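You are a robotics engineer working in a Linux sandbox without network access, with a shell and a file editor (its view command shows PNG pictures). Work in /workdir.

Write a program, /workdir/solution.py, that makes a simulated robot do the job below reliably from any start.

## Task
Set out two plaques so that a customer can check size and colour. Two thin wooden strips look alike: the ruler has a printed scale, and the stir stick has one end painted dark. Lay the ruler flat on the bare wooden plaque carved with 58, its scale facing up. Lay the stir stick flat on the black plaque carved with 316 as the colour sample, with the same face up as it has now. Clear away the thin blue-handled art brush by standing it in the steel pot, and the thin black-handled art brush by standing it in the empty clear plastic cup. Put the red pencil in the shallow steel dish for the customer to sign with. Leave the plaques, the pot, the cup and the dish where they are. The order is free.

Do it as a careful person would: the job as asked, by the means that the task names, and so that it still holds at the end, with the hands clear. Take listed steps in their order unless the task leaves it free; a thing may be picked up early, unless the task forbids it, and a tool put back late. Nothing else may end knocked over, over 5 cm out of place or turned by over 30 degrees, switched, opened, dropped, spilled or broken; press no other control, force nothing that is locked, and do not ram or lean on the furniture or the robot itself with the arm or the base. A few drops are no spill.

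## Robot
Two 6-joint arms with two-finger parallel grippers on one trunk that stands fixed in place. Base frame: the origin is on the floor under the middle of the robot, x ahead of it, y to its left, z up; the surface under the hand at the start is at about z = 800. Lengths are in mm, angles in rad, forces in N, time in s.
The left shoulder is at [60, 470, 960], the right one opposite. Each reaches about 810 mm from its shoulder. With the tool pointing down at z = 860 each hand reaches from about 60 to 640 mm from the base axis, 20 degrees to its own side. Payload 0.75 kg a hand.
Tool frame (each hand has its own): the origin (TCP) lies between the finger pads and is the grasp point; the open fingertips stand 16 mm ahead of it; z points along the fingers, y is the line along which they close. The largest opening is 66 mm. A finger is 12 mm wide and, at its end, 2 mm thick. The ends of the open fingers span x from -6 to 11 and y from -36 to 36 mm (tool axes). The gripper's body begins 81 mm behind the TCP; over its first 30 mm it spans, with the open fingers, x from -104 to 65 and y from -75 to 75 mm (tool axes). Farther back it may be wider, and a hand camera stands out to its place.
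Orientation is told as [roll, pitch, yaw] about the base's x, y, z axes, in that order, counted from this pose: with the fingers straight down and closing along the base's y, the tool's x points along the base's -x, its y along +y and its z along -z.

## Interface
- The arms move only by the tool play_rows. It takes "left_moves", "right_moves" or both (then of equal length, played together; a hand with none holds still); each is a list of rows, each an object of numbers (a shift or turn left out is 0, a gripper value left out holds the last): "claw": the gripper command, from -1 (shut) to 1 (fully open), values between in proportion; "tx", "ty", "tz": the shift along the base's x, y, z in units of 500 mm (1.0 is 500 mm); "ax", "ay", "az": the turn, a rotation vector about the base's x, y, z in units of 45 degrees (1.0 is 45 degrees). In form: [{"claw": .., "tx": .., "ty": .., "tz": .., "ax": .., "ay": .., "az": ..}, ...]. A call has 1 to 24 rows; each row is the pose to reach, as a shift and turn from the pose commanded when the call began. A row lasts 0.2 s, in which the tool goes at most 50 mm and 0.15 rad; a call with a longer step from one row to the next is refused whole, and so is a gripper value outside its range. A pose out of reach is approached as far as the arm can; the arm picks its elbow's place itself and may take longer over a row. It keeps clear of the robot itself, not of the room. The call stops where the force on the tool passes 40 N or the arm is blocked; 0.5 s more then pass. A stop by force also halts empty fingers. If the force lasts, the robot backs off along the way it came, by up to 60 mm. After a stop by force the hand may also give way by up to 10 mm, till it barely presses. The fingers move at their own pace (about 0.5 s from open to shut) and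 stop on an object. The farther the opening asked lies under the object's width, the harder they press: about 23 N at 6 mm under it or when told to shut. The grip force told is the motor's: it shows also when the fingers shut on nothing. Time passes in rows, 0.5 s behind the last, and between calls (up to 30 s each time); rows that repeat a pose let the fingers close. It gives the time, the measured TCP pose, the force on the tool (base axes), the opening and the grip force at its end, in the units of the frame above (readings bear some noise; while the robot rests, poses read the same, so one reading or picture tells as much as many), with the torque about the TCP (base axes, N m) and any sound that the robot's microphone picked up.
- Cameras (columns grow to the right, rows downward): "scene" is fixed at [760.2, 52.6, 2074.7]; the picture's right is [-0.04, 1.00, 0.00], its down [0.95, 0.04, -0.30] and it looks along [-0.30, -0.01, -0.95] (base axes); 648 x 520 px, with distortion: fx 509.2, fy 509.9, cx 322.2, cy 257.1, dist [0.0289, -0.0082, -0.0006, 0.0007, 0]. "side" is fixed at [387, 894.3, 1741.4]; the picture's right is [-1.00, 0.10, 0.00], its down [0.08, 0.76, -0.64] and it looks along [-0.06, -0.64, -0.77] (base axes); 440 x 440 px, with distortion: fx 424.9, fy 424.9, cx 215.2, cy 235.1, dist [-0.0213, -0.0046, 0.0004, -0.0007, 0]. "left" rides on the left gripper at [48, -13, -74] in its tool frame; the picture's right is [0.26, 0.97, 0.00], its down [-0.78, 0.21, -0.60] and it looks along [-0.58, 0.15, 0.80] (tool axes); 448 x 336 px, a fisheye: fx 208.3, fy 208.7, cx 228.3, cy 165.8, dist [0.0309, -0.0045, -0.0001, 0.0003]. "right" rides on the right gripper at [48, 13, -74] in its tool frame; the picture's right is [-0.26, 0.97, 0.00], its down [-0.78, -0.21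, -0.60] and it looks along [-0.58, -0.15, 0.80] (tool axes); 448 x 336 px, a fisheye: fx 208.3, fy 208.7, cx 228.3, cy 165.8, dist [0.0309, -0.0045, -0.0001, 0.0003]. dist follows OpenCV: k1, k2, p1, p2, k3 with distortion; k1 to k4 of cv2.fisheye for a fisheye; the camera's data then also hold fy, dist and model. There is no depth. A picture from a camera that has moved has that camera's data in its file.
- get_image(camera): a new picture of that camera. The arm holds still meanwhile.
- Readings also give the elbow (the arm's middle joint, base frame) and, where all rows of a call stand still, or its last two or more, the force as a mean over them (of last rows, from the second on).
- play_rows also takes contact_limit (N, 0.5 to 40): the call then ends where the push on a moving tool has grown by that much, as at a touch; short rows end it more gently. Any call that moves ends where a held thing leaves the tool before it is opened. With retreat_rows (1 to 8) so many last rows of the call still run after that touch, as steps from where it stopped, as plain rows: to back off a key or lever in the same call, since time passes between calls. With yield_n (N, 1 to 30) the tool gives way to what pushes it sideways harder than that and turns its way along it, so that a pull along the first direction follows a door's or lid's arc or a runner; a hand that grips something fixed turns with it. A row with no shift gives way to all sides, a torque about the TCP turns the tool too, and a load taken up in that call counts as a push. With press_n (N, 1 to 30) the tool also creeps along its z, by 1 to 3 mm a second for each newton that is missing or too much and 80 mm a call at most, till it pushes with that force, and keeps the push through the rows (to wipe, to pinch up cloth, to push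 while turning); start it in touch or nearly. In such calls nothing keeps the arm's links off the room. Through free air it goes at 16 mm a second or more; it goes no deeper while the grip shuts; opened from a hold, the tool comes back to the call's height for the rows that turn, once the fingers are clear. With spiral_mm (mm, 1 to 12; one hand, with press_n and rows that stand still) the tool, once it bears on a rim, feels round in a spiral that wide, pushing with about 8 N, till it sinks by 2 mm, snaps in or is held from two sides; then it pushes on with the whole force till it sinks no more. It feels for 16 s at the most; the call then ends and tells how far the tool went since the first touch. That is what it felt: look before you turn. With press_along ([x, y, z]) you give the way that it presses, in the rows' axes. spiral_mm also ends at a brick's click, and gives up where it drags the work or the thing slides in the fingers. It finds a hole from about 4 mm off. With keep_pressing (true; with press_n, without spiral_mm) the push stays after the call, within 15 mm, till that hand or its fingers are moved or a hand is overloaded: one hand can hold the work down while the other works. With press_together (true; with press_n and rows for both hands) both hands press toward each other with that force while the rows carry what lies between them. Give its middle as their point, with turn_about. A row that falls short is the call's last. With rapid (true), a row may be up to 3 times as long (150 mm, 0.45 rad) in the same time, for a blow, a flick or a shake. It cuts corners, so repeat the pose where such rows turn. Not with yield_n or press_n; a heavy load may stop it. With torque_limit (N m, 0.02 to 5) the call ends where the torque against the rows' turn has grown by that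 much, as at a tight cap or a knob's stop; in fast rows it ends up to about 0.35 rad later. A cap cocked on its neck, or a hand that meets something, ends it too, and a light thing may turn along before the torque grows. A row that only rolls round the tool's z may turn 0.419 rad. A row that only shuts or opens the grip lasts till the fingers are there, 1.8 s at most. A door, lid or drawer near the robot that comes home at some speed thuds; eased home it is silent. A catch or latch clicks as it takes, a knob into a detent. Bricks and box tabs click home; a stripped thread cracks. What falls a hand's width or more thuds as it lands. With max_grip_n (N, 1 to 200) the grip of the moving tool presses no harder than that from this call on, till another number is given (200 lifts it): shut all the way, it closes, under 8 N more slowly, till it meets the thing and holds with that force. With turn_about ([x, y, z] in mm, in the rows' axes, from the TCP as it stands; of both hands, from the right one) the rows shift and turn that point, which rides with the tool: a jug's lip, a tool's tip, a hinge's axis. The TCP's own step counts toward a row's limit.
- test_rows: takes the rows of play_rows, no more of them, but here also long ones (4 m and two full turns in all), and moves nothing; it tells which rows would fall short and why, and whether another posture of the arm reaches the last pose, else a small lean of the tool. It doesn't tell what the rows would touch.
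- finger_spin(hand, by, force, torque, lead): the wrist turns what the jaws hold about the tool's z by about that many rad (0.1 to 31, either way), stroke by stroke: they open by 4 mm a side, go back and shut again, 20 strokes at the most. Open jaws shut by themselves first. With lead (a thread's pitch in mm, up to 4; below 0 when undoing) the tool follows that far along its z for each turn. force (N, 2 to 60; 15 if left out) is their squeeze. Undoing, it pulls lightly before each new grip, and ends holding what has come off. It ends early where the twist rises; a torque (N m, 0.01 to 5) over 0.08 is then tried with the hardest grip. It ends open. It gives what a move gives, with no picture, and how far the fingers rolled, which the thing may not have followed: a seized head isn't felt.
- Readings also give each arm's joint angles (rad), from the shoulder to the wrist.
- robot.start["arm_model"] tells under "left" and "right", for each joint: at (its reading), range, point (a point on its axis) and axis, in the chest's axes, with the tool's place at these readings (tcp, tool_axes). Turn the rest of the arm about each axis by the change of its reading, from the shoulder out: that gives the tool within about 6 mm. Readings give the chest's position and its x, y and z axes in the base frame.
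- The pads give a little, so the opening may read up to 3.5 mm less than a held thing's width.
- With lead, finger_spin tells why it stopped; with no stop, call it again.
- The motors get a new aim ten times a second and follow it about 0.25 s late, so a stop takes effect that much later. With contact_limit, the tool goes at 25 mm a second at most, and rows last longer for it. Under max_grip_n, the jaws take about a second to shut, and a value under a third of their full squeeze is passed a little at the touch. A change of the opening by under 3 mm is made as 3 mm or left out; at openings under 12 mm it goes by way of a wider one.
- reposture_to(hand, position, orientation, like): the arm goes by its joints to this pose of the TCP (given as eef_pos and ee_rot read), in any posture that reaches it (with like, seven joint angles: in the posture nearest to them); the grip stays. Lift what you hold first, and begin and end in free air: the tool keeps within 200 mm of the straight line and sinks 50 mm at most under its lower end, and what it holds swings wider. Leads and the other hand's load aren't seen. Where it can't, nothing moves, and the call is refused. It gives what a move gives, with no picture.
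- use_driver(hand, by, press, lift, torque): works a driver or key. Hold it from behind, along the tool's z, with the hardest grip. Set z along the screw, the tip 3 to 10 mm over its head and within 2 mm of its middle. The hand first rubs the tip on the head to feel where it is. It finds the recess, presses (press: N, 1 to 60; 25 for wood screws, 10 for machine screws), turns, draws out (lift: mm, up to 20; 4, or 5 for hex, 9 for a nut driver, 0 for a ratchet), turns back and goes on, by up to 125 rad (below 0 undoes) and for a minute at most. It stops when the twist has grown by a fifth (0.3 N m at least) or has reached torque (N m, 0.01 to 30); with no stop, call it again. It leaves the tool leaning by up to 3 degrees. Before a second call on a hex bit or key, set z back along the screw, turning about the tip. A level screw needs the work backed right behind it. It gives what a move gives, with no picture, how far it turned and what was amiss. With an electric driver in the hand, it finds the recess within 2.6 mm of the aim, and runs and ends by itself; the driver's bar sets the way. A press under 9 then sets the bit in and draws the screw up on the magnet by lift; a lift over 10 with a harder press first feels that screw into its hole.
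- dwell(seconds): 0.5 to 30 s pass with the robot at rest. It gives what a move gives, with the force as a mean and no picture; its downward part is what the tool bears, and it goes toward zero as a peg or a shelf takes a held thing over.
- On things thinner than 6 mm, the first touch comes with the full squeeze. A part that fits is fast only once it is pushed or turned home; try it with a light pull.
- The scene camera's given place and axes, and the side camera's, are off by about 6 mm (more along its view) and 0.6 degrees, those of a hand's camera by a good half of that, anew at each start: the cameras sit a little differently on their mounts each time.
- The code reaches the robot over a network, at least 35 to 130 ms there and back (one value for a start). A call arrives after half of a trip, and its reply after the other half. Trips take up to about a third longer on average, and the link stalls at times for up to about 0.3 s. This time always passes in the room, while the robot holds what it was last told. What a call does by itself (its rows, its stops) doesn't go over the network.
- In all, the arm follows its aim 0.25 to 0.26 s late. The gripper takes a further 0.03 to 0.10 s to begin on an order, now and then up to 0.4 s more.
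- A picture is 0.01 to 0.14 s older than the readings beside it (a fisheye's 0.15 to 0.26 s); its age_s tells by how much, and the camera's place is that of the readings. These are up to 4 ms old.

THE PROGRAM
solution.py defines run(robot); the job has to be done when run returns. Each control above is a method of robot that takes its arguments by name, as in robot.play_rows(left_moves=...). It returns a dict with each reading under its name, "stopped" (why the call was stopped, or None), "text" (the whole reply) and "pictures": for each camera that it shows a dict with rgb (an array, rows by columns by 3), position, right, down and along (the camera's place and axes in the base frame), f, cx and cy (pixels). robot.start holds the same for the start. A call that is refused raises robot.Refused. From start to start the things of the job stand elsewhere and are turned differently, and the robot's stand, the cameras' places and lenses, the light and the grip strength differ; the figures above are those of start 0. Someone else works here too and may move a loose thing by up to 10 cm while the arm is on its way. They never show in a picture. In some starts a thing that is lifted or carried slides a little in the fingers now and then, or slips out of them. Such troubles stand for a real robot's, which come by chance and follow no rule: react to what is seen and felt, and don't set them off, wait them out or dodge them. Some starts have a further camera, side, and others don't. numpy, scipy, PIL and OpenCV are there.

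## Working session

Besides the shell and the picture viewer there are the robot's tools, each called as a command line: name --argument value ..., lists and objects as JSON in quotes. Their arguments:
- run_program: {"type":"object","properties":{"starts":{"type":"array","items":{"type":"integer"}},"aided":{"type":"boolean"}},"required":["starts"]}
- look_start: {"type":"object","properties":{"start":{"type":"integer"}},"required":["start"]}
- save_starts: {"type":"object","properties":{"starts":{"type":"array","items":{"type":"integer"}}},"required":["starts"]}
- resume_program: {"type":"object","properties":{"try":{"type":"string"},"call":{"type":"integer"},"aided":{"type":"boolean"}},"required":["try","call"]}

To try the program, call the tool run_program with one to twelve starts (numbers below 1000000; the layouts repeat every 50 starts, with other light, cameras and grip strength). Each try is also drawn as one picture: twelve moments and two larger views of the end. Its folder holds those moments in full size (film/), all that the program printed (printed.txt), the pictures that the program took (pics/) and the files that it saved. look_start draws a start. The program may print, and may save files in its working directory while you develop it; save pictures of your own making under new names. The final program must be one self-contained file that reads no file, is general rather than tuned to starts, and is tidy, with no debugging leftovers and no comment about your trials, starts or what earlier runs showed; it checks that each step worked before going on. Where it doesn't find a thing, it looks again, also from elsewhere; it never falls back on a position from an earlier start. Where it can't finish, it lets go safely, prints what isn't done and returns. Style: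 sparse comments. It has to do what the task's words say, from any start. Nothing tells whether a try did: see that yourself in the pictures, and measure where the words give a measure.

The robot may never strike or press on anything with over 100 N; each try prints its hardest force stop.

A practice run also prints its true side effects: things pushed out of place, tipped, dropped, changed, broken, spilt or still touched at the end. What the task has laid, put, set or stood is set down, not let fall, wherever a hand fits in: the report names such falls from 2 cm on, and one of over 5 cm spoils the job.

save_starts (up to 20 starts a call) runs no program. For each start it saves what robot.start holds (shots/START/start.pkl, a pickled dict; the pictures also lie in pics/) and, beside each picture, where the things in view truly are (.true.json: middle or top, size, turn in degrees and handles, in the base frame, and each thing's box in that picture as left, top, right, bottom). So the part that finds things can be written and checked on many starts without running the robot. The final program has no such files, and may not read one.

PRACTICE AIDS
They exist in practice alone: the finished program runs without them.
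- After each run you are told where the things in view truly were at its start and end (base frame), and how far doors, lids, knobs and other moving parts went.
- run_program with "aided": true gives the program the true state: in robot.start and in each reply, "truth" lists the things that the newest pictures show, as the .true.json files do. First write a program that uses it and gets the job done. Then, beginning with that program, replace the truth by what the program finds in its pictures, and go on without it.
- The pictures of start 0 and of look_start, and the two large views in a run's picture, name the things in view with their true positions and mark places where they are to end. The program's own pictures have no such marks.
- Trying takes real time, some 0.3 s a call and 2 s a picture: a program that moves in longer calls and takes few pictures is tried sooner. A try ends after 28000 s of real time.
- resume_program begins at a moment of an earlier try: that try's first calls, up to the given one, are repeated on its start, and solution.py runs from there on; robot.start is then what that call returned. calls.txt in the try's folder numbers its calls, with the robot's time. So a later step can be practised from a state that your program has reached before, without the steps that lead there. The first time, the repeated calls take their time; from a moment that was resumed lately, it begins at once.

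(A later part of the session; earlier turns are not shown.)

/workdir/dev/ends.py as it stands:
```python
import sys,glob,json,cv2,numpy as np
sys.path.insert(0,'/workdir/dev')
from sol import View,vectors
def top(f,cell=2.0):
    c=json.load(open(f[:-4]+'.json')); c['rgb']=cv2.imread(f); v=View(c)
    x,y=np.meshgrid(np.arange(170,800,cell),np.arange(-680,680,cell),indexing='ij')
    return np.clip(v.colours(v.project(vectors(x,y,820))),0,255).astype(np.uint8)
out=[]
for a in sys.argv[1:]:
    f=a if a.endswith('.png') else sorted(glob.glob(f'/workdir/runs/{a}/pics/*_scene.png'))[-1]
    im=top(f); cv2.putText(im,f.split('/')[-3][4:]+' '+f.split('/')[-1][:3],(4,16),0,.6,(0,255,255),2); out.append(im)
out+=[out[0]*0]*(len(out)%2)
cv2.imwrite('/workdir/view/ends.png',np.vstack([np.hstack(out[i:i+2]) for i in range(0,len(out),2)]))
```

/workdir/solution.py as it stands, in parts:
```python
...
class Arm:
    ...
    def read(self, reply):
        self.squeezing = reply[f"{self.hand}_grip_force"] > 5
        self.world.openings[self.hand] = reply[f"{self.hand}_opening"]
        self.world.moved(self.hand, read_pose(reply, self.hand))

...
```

run_program --starts '[7043,7044,7045,7046,7047,7048,7049]'

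```text
start 7043: the program ran to its end; ended at 209 s after 134 calls; force stops 0; side effects: none; picture: runs/067_start7043/film.png
truly, at the start (base frame, mm): ruler middle [370.0, -320.0, 801.0], turned -90.0 degrees; bare plaque middle [505.0, -349.0, 809.0], turned -78.0 degrees; stir stick middle [341.0, 244.0, 802.0], turned 68.0 degrees; black plaque middle [510.0, 160.0, 809.0], turned -90.0 degrees; art brush middle [215.0, 324.0, 805.0], turned -87.0 degrees; brush pot middle [374.0, -31.0, 852.0], turned 55.0 degrees; art brush middle [229.0, -444.0, 805.0], turned 85.0 degrees; mixing cup middle [264.0, -170.0, 843.0], turned 42.0 degrees; pencil middle [230.0, 109.0, 804.0], turned -88.0 degrees; steel parts dish middle [363.0, 520.0, 820.0], turned 33.0 degrees
truly, at the end (base frame, mm): ruler middle [505.0, -350.0, 821.0], turned -79.0 degrees; bare plaque middle [505.0, -349.0, 809.0], turned -78.0 degrees; stir stick middle [510.0, 166.0, 821.0], turned 90.0 degrees; black plaque middle [510.0, 160.0, 809.0], turned -90.0 degrees; art brush middle [371.0, -58.0, 899.0], turned -91.0 degrees; brush pot middle [374.0, -31.0, 852.0], turned 55.0 degrees; art brush middle [247.0, -208.0, 890.0], turned -119.0 degrees; mixing cup middle [264.0, -170.0, 843.0], turned 42.0 degrees; pencil middle [335.0, 529.0, 831.0], turned -17.0 degrees; steel parts dish middle [363.0, 520.0, 820.0], turned 33.0 degrees

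start 7044: the program ran to its end; ended at 221 s after 150 calls; force stops 0; side effects: none; picture: runs/067_start7044/film.png
truly, at the start (base frame, mm): ruler middle [420.0, -420.0, 801.0], turned -90.0 degrees; bare plaque middle [596.0, -433.0, 809.0], turned -68.0 degrees; stir stick middle [391.0, 67.0, 802.0], turned 84.0 degrees; black plaque middle [560.0, 61.0, 809.0], turned -90.0 degrees; art brush middle [295.0, 223.0, 805.0], turned -110.0 degrees; brush pot middle [450.0, -160.0, 852.0], turned -90.0 degrees; art brush middle [320.0, -512.0, 805.0], turned 132.0 degrees; mixing cup middle [303.0, -256.0, 843.0], turned 167.0 degrees; pencil middle [277.0, -3.0, 804.0], turned 91.0 degrees; steel parts dish middle [431.0, 438.0, 820.0], turned -168.0 degrees
truly, at the end (base frame, mm): ruler middle [593.0, -429.0, 821.0], turned -69.0 degrees; bare plaque middle [596.0, -433.0, 809.0], turned -68.0 degrees; stir stick middle [550.0, 83.0, 821.0], turned 90.0 degrees; black plaque middle [560.0, 61.0, 809.0], turned -90.0 degrees; art brush middle [468.0, -179.0, 899.0], turned -42.0 degrees; brush pot middle [450.0, -160.0, 852.0], turned -90.0 degrees; art brush middle [263.0, -257.0, 891.0], turned 180.0 degrees; mixing cup middle [304.0, -256.0, 843.0], turned 167.0 degrees; pencil middle [397.0, 454.0, 834.0], turned 150.0 degrees; steel parts dish middle [431.0, 438.0, 820.0], turned -167.0 degrees

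start 7045: the program ran to its end; ended at 206 s after 142 calls; force stops 1, the hardest at 40 N; side effects: none; picture: runs/067_start7045/film.png
truly, at the start (base frame, mm): ruler middle [404.0, -449.0, 801.0], turned -93.0 degrees; bare plaque middle [603.0, -391.0, 809.0], turned 91.0 degrees; stir stick middle [428.0, 158.0, 802.0], turned 95.0 degrees; black plaque middle [536.0, 77.0, 809.0], turned 94.0 degrees; art brush middle [277.0, 241.0, 805.0], turned -109.0 degrees; brush pot middle [375.0, -64.0, 852.0], turned -22.0 degrees; art brush middle [283.0, -455.0, 805.0], turned 92.0 degrees; mixing cup middle [296.0, -219.0, 843.0], turned 50.0 degrees; pencil middle [306.0, 67.0, 804.0], turned 162.0 degrees; steel parts dish middle [479.0, 460.0, 820.0], turned -85.0 degrees
truly, at the end (base frame, mm): ruler middle [603.0, -394.0, 821.0], turned -89.0 degrees; bare plaque middle [603.0, -391.0, 809.0], turned 91.0 degrees; stir stick middle [525.0, 98.0, 821.0], turned 94.0 degrees; black plaque middle [536.0, 77.0, 809.0], turned 95.0 degrees; art brush middle [373.0, -90.0, 899.0], turned -92.0 degrees; brush pot middle [375.0, -64.0, 852.0], turned -22.0 degrees; art brush middle [268.0, -189.0, 890.0], turned 133.0 degrees; mixing cup middle [296.0, -219.0, 843.0], turned 50.0 degrees; pencil middle [451.0, 434.0, 834.0], turned -135.0 degrees; steel parts dish middle [479.0, 460.0, 820.0], turned -85.0 degrees

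start 7046: the program ran to its end; ended at 210 s after 138 calls; force stops 0; side effects: none; picture: runs/067_start7046/film.png
truly, at the start (base frame, mm): ruler middle [370.0, -370.0, 801.0], turned -90.0 degrees; bare plaque middle [545.0, -391.0, 809.0], turned -111.0 degrees; stir stick middle [375.0, 229.0, 802.0], turned 104.0 degrees; black plaque middle [510.0, 111.0, 809.0], turned -90.0 degrees; art brush middle [282.0, 206.0, 805.0], turned -88.0 degrees; brush pot middle [357.0, -60.0, 852.0], turned -160.0 degrees; art brush middle [255.0, -395.0, 805.0], turned -133.0 degrees; mixing cup middle [264.0, -208.0, 843.0], turned -33.0 degrees; pencil middle [247.0, 85.0, 804.0], turned -93.0 degrees; steel parts dish middle [401.0, 529.0, 820.0], turned -6.0 degrees
truly, at the end (base frame, mm): ruler middle [545.0, -393.0, 821.0], turned -112.0 degrees; bare plaque middle [545.0, -391.0, 809.0], turned -111.0 degrees; stir stick middle [510.0, 113.0, 821.0], turned 90.0 degrees; black plaque middle [510.0, 111.0, 809.0], turned -90.0 degrees; art brush middle [360.0, -86.0, 899.0], turned -83.0 degrees; brush pot middle [357.0, -60.0, 852.0], turned -160.0 degrees; art brush middle [274.0, -247.0, 891.0], turned -76.0 degrees; mixing cup middle [264.0, -208.0, 843.0], turned -33.0 degrees; pencil middle [370.0, 545.0, 832.0], turned -30.0 degrees; steel parts dish middle [401.0, 529.0, 820.0], turned -6.0 degrees
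Trying again: the ruler is not where it was.

start 7047: the program ran to its end; ended at 225 s after 148 calls; force stops 0; side effects: none; picture: runs/067_start7047/film.png
truly, at the start (base frame, mm): ruler middle [420.0, -420.0, 801.0], turned -90.0 degrees; bare plaque middle [639.0, -490.0, 809.0], turned 82.0 degrees; stir stick middle [450.0, 101.0, 802.0], turned -84.0 degrees; black plaque middle [560.0, 60.0, 809.0], turned -90.0 degrees; art brush middle [271.0, 235.0, 805.0], turned 94.0 degrees; brush pot middle [386.0, -121.0, 852.0], turned -110.0 degrees; art brush middle [354.0, -433.0, 805.0], turned 113.0 degrees; mixing cup middle [321.0, -239.0, 843.0], turned -9.0 degrees; pencil middle [320.0, 22.0, 804.0], turned 151.0 degrees; steel parts dish middle [454.0, 500.0, 820.0], turned 159.0 degrees
truly, at the end (base frame, mm): ruler middle [629.0, -489.0, 822.0], turned -98.0 degrees; bare plaque middle [639.0, -490.0, 809.0], turned 82.0 degrees; stir stick middle [555.0, 80.0, 821.0], turned -91.0 degrees; black plaque middle [560.0, 60.0, 809.0], turned -90.0 degrees; art brush middle [388.0, -147.0, 899.0], turned -86.0 degrees; brush pot middle [386.0, -121.0, 852.0], turned -110.0 degrees; art brush middle [361.0, -248.0, 890.0], turned -14.0 degrees; mixing cup middle [320.0, -239.0, 843.0], turned -9.0 degrees; pencil middle [431.0, 475.0, 833.0], turned -134.0 degrees; steel parts dish middle [454.0, 500.0, 820.0], turned 159.0 degrees

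start 7048: the program ran to its end; ended at 243 s after 150 calls; force stops 1, the hardest at 40 N; side effects: none; picture: runs/067_start7048/film.png
truly, at the start (base frame, mm): ruler middle [420.0, -370.0, 801.0], turned -90.0 degrees; bare plaque middle [560.0, -350.0, 809.0], turned -90.0 degrees; stir stick middle [420.0, 140.0, 802.0], turned -90.0 degrees; black plaque middle [560.0, 110.0, 809.0], turned -90.0 degrees; art brush middle [308.0, 286.0, 805.0], turned -115.0 degrees; brush pot middle [404.0, -74.0, 852.0], turned 71.0 degrees; art brush middle [333.0, -465.0, 805.0], turned 98.0 degrees; mixing cup middle [306.0, -193.0, 843.0], turned -99.0 degrees; pencil middle [319.0, 97.0, 804.0], turned 55.0 degrees; steel parts dish middle [460.0, 415.0, 820.0], turned -177.0 degrees
truly, at the end (base frame, mm): ruler middle [559.0, -347.0, 821.0], turned -90.0 degrees; bare plaque middle [560.0, -350.0, 809.0], turned -90.0 degrees; stir stick middle [550.0, 129.0, 821.0], turned -90.0 degrees; black plaque middle [560.0, 110.0, 809.0], turned -90.0 degrees; art brush middle [407.0, -100.0, 899.0], turned -86.0 degrees; brush pot middle [404.0, -74.0, 852.0], turned 71.0 degrees; art brush middle [316.0, -232.0, 890.0], turned -74.0 degrees; mixing cup middle [306.0, -192.0, 843.0], turned -99.0 degrees; pencil middle [461.0, 452.0, 834.0], turned 89.0 degrees; steel parts dish middle [460.0, 415.0, 820.0], turned -177.0 degrees
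Trying again: the ruler is not where it was.

start 7049: the program ran to its end; ended at 229 s after 147 calls; force stops 3, the hardest at 40 N; side effects: none; picture: runs/067_start7049/film.png
truly, at the start (base frame, mm): ruler middle [416.0, -385.0, 801.0], turned 82.0 degrees; bare plaque middle [560.0, -400.0, 809.0], turned -90.0 degrees; stir stick middle [461.0, 61.0, 802.0], turned -92.0 degrees; black plaque middle [560.0, 61.0, 809.0], turned -90.0 degrees; art brush middle [341.0, 250.0, 805.0], turned -134.0 degrees; brush pot middle [379.0, -71.0, 852.0], turned -34.0 degrees; art brush middle [290.0, -447.0, 805.0], turned 123.0 degrees; mixing cup middle [290.0, -244.0, 843.0], turned 120.0 degrees; pencil middle [269.0, -58.0, 804.0], turned 69.0 degrees; steel parts dish middle [449.0, 427.0, 820.0], turned -3.0 degrees
truly, at the end (base frame, mm): ruler middle [559.0, -402.0, 821.0], turned 90.0 degrees; bare plaque middle [560.0, -400.0, 809.0], turned -90.0 degrees; stir stick middle [553.0, 77.0, 821.0], turned -90.0 degrees; black plaque middle [561.0, 60.0, 809.0], turned -90.0 degrees; art brush middle [381.0, -97.0, 899.0], turned -87.0 degrees; brush pot middle [379.0, -71.0, 852.0], turned -34.0 degrees; art brush middle [250.0, -236.0, 890.0], turned 169.0 degrees; mixing cup middle [291.0, -244.0, 843.0], turned 120.0 degrees; pencil middle [427.0, 461.0, 834.0], turned 122.0 degrees; steel parts dish middle [449.0, 427.0, 820.0], turned -3.0 degrees
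```

```bash
cd /workdir; python dev/ends.py $(cd runs; ls -d 066_start* 067_start*); python -c "
import cv2; im=cv2.imread('view/ends.png'); cv2.imwrite('view/ends.png',cv2.resize(im,None,fx=.8,fy=.8,interpolation=cv2.INTER_AREA))"; cat runs/06[3-7]_start*/printed.txt | sort | uniq -c; cmp solution.py runs/067_start7049/solution.py && cmp solution.py runs/063_start7000/solution.py && echo same; awk 'length>120' solution.py | wc -l; grep -n "open(\|pickle\|truth\|imwrite\|EXPERIMENT\|print(" solution.py
python - <<'E'
import ast,re,collections
s=open('/workdir/solution.py').read(); t=ast.parse(s)
names={n.name for n in ast.walk(t) if isinstance(n,(ast.FunctionDef,ast.ClassDef))}|{n.id for n in ast.walk(t) if isinstance(n,ast.Name) and isinstance(n.ctx,ast.Store)}|{n.attr for n in ast.walk(t) if isinstance(n,ast.Attribute) and isinstance(n.ctx,ast.Store)}|{(a.asname or a.name) for n in ast.walk(t) if isinstance(n,(ast.Import,ast.ImportFrom)) for a in n.names}
c=collections.Counter(re.findall(r'\w+',s)); print('used once:',[n for n in names if c[n]<2])
E
```

```text
      2 Trying again: the black brush is not where it was.
      1 Trying again: the black plaque is not where it was.
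      3 Trying again: the blue brush is not where it was.
      1 Trying again: the fingers did not get hold of the ruler.
      1 Trying again: the pencil has shifted in the fingers.
      2 Trying again: the pencil is not where it was.
      6 Trying again: the ruler is not where it was.
      2 Trying again: the ruler slipped out of the fingers.
      2 Trying again: the stir stick slipped out of the fingers.
same
0
1900:                print(f"Trying again: {setback}.")
1922:            print(f"Not done: the {thing.name} is not in its place at the {target.name}.")
used once: ['run', '__matmul__']
```

View /workdir/view/ends.png

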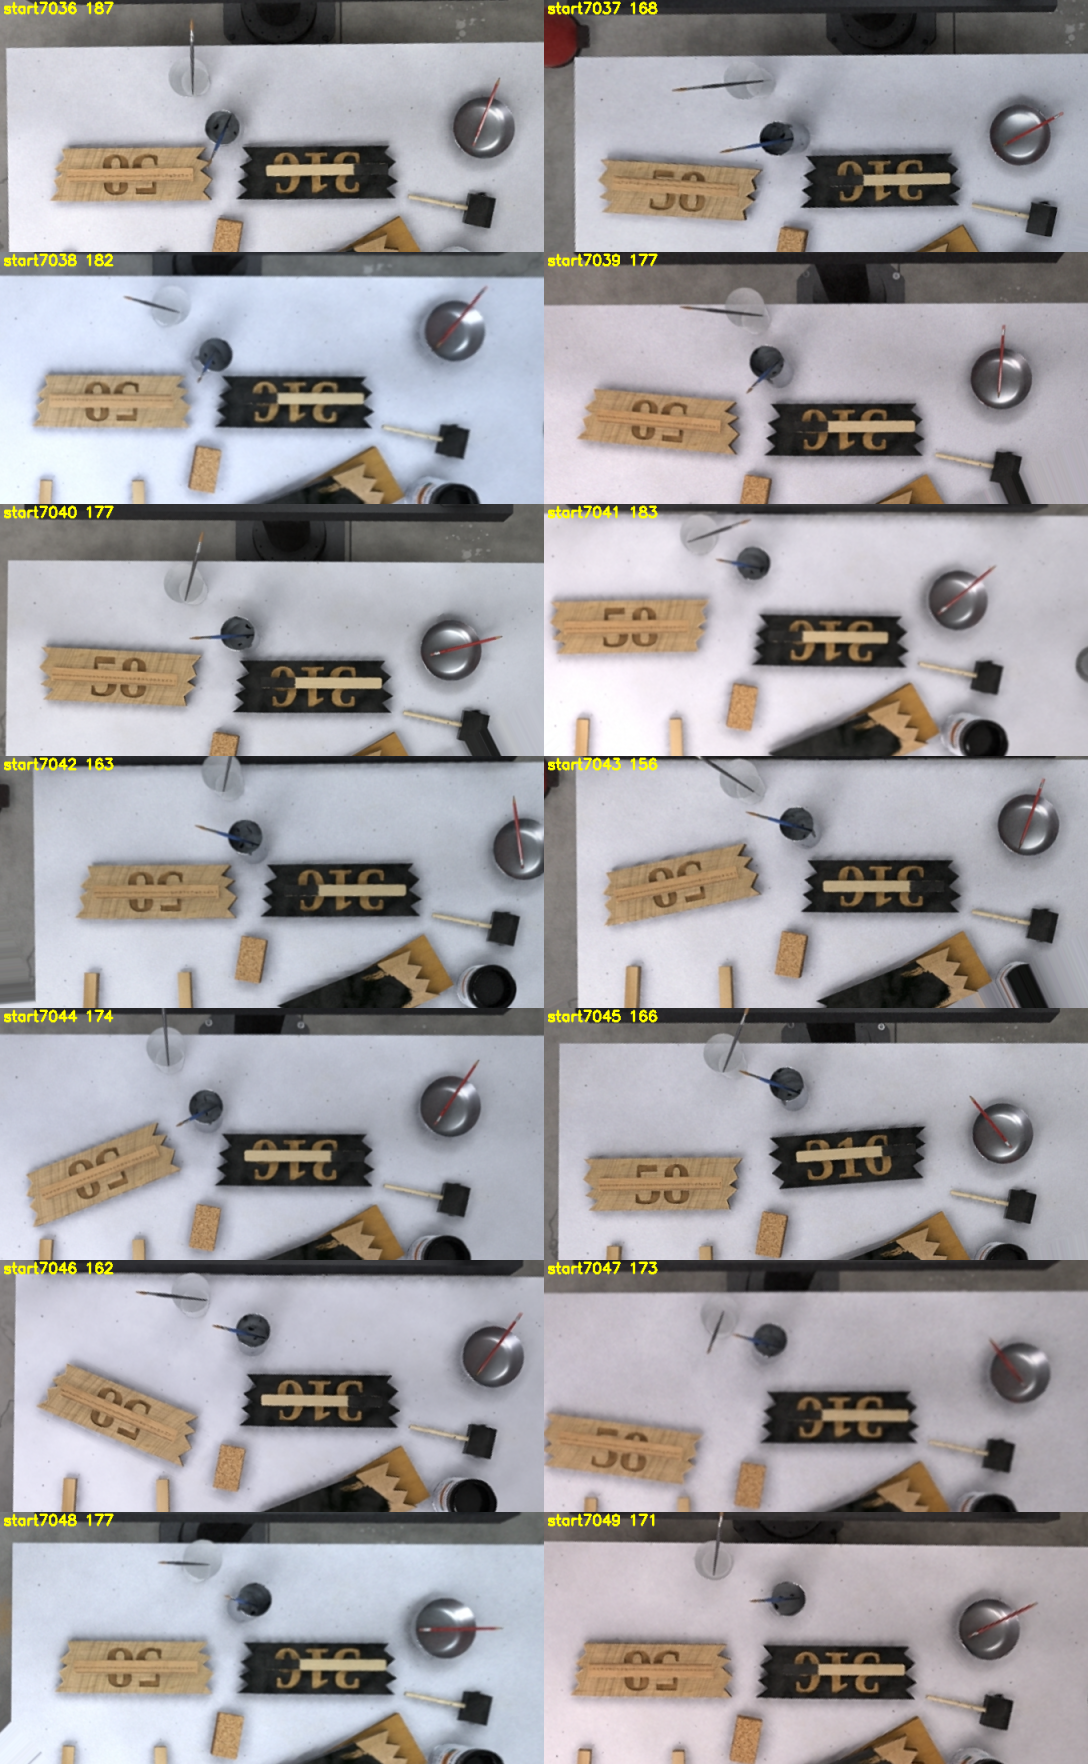

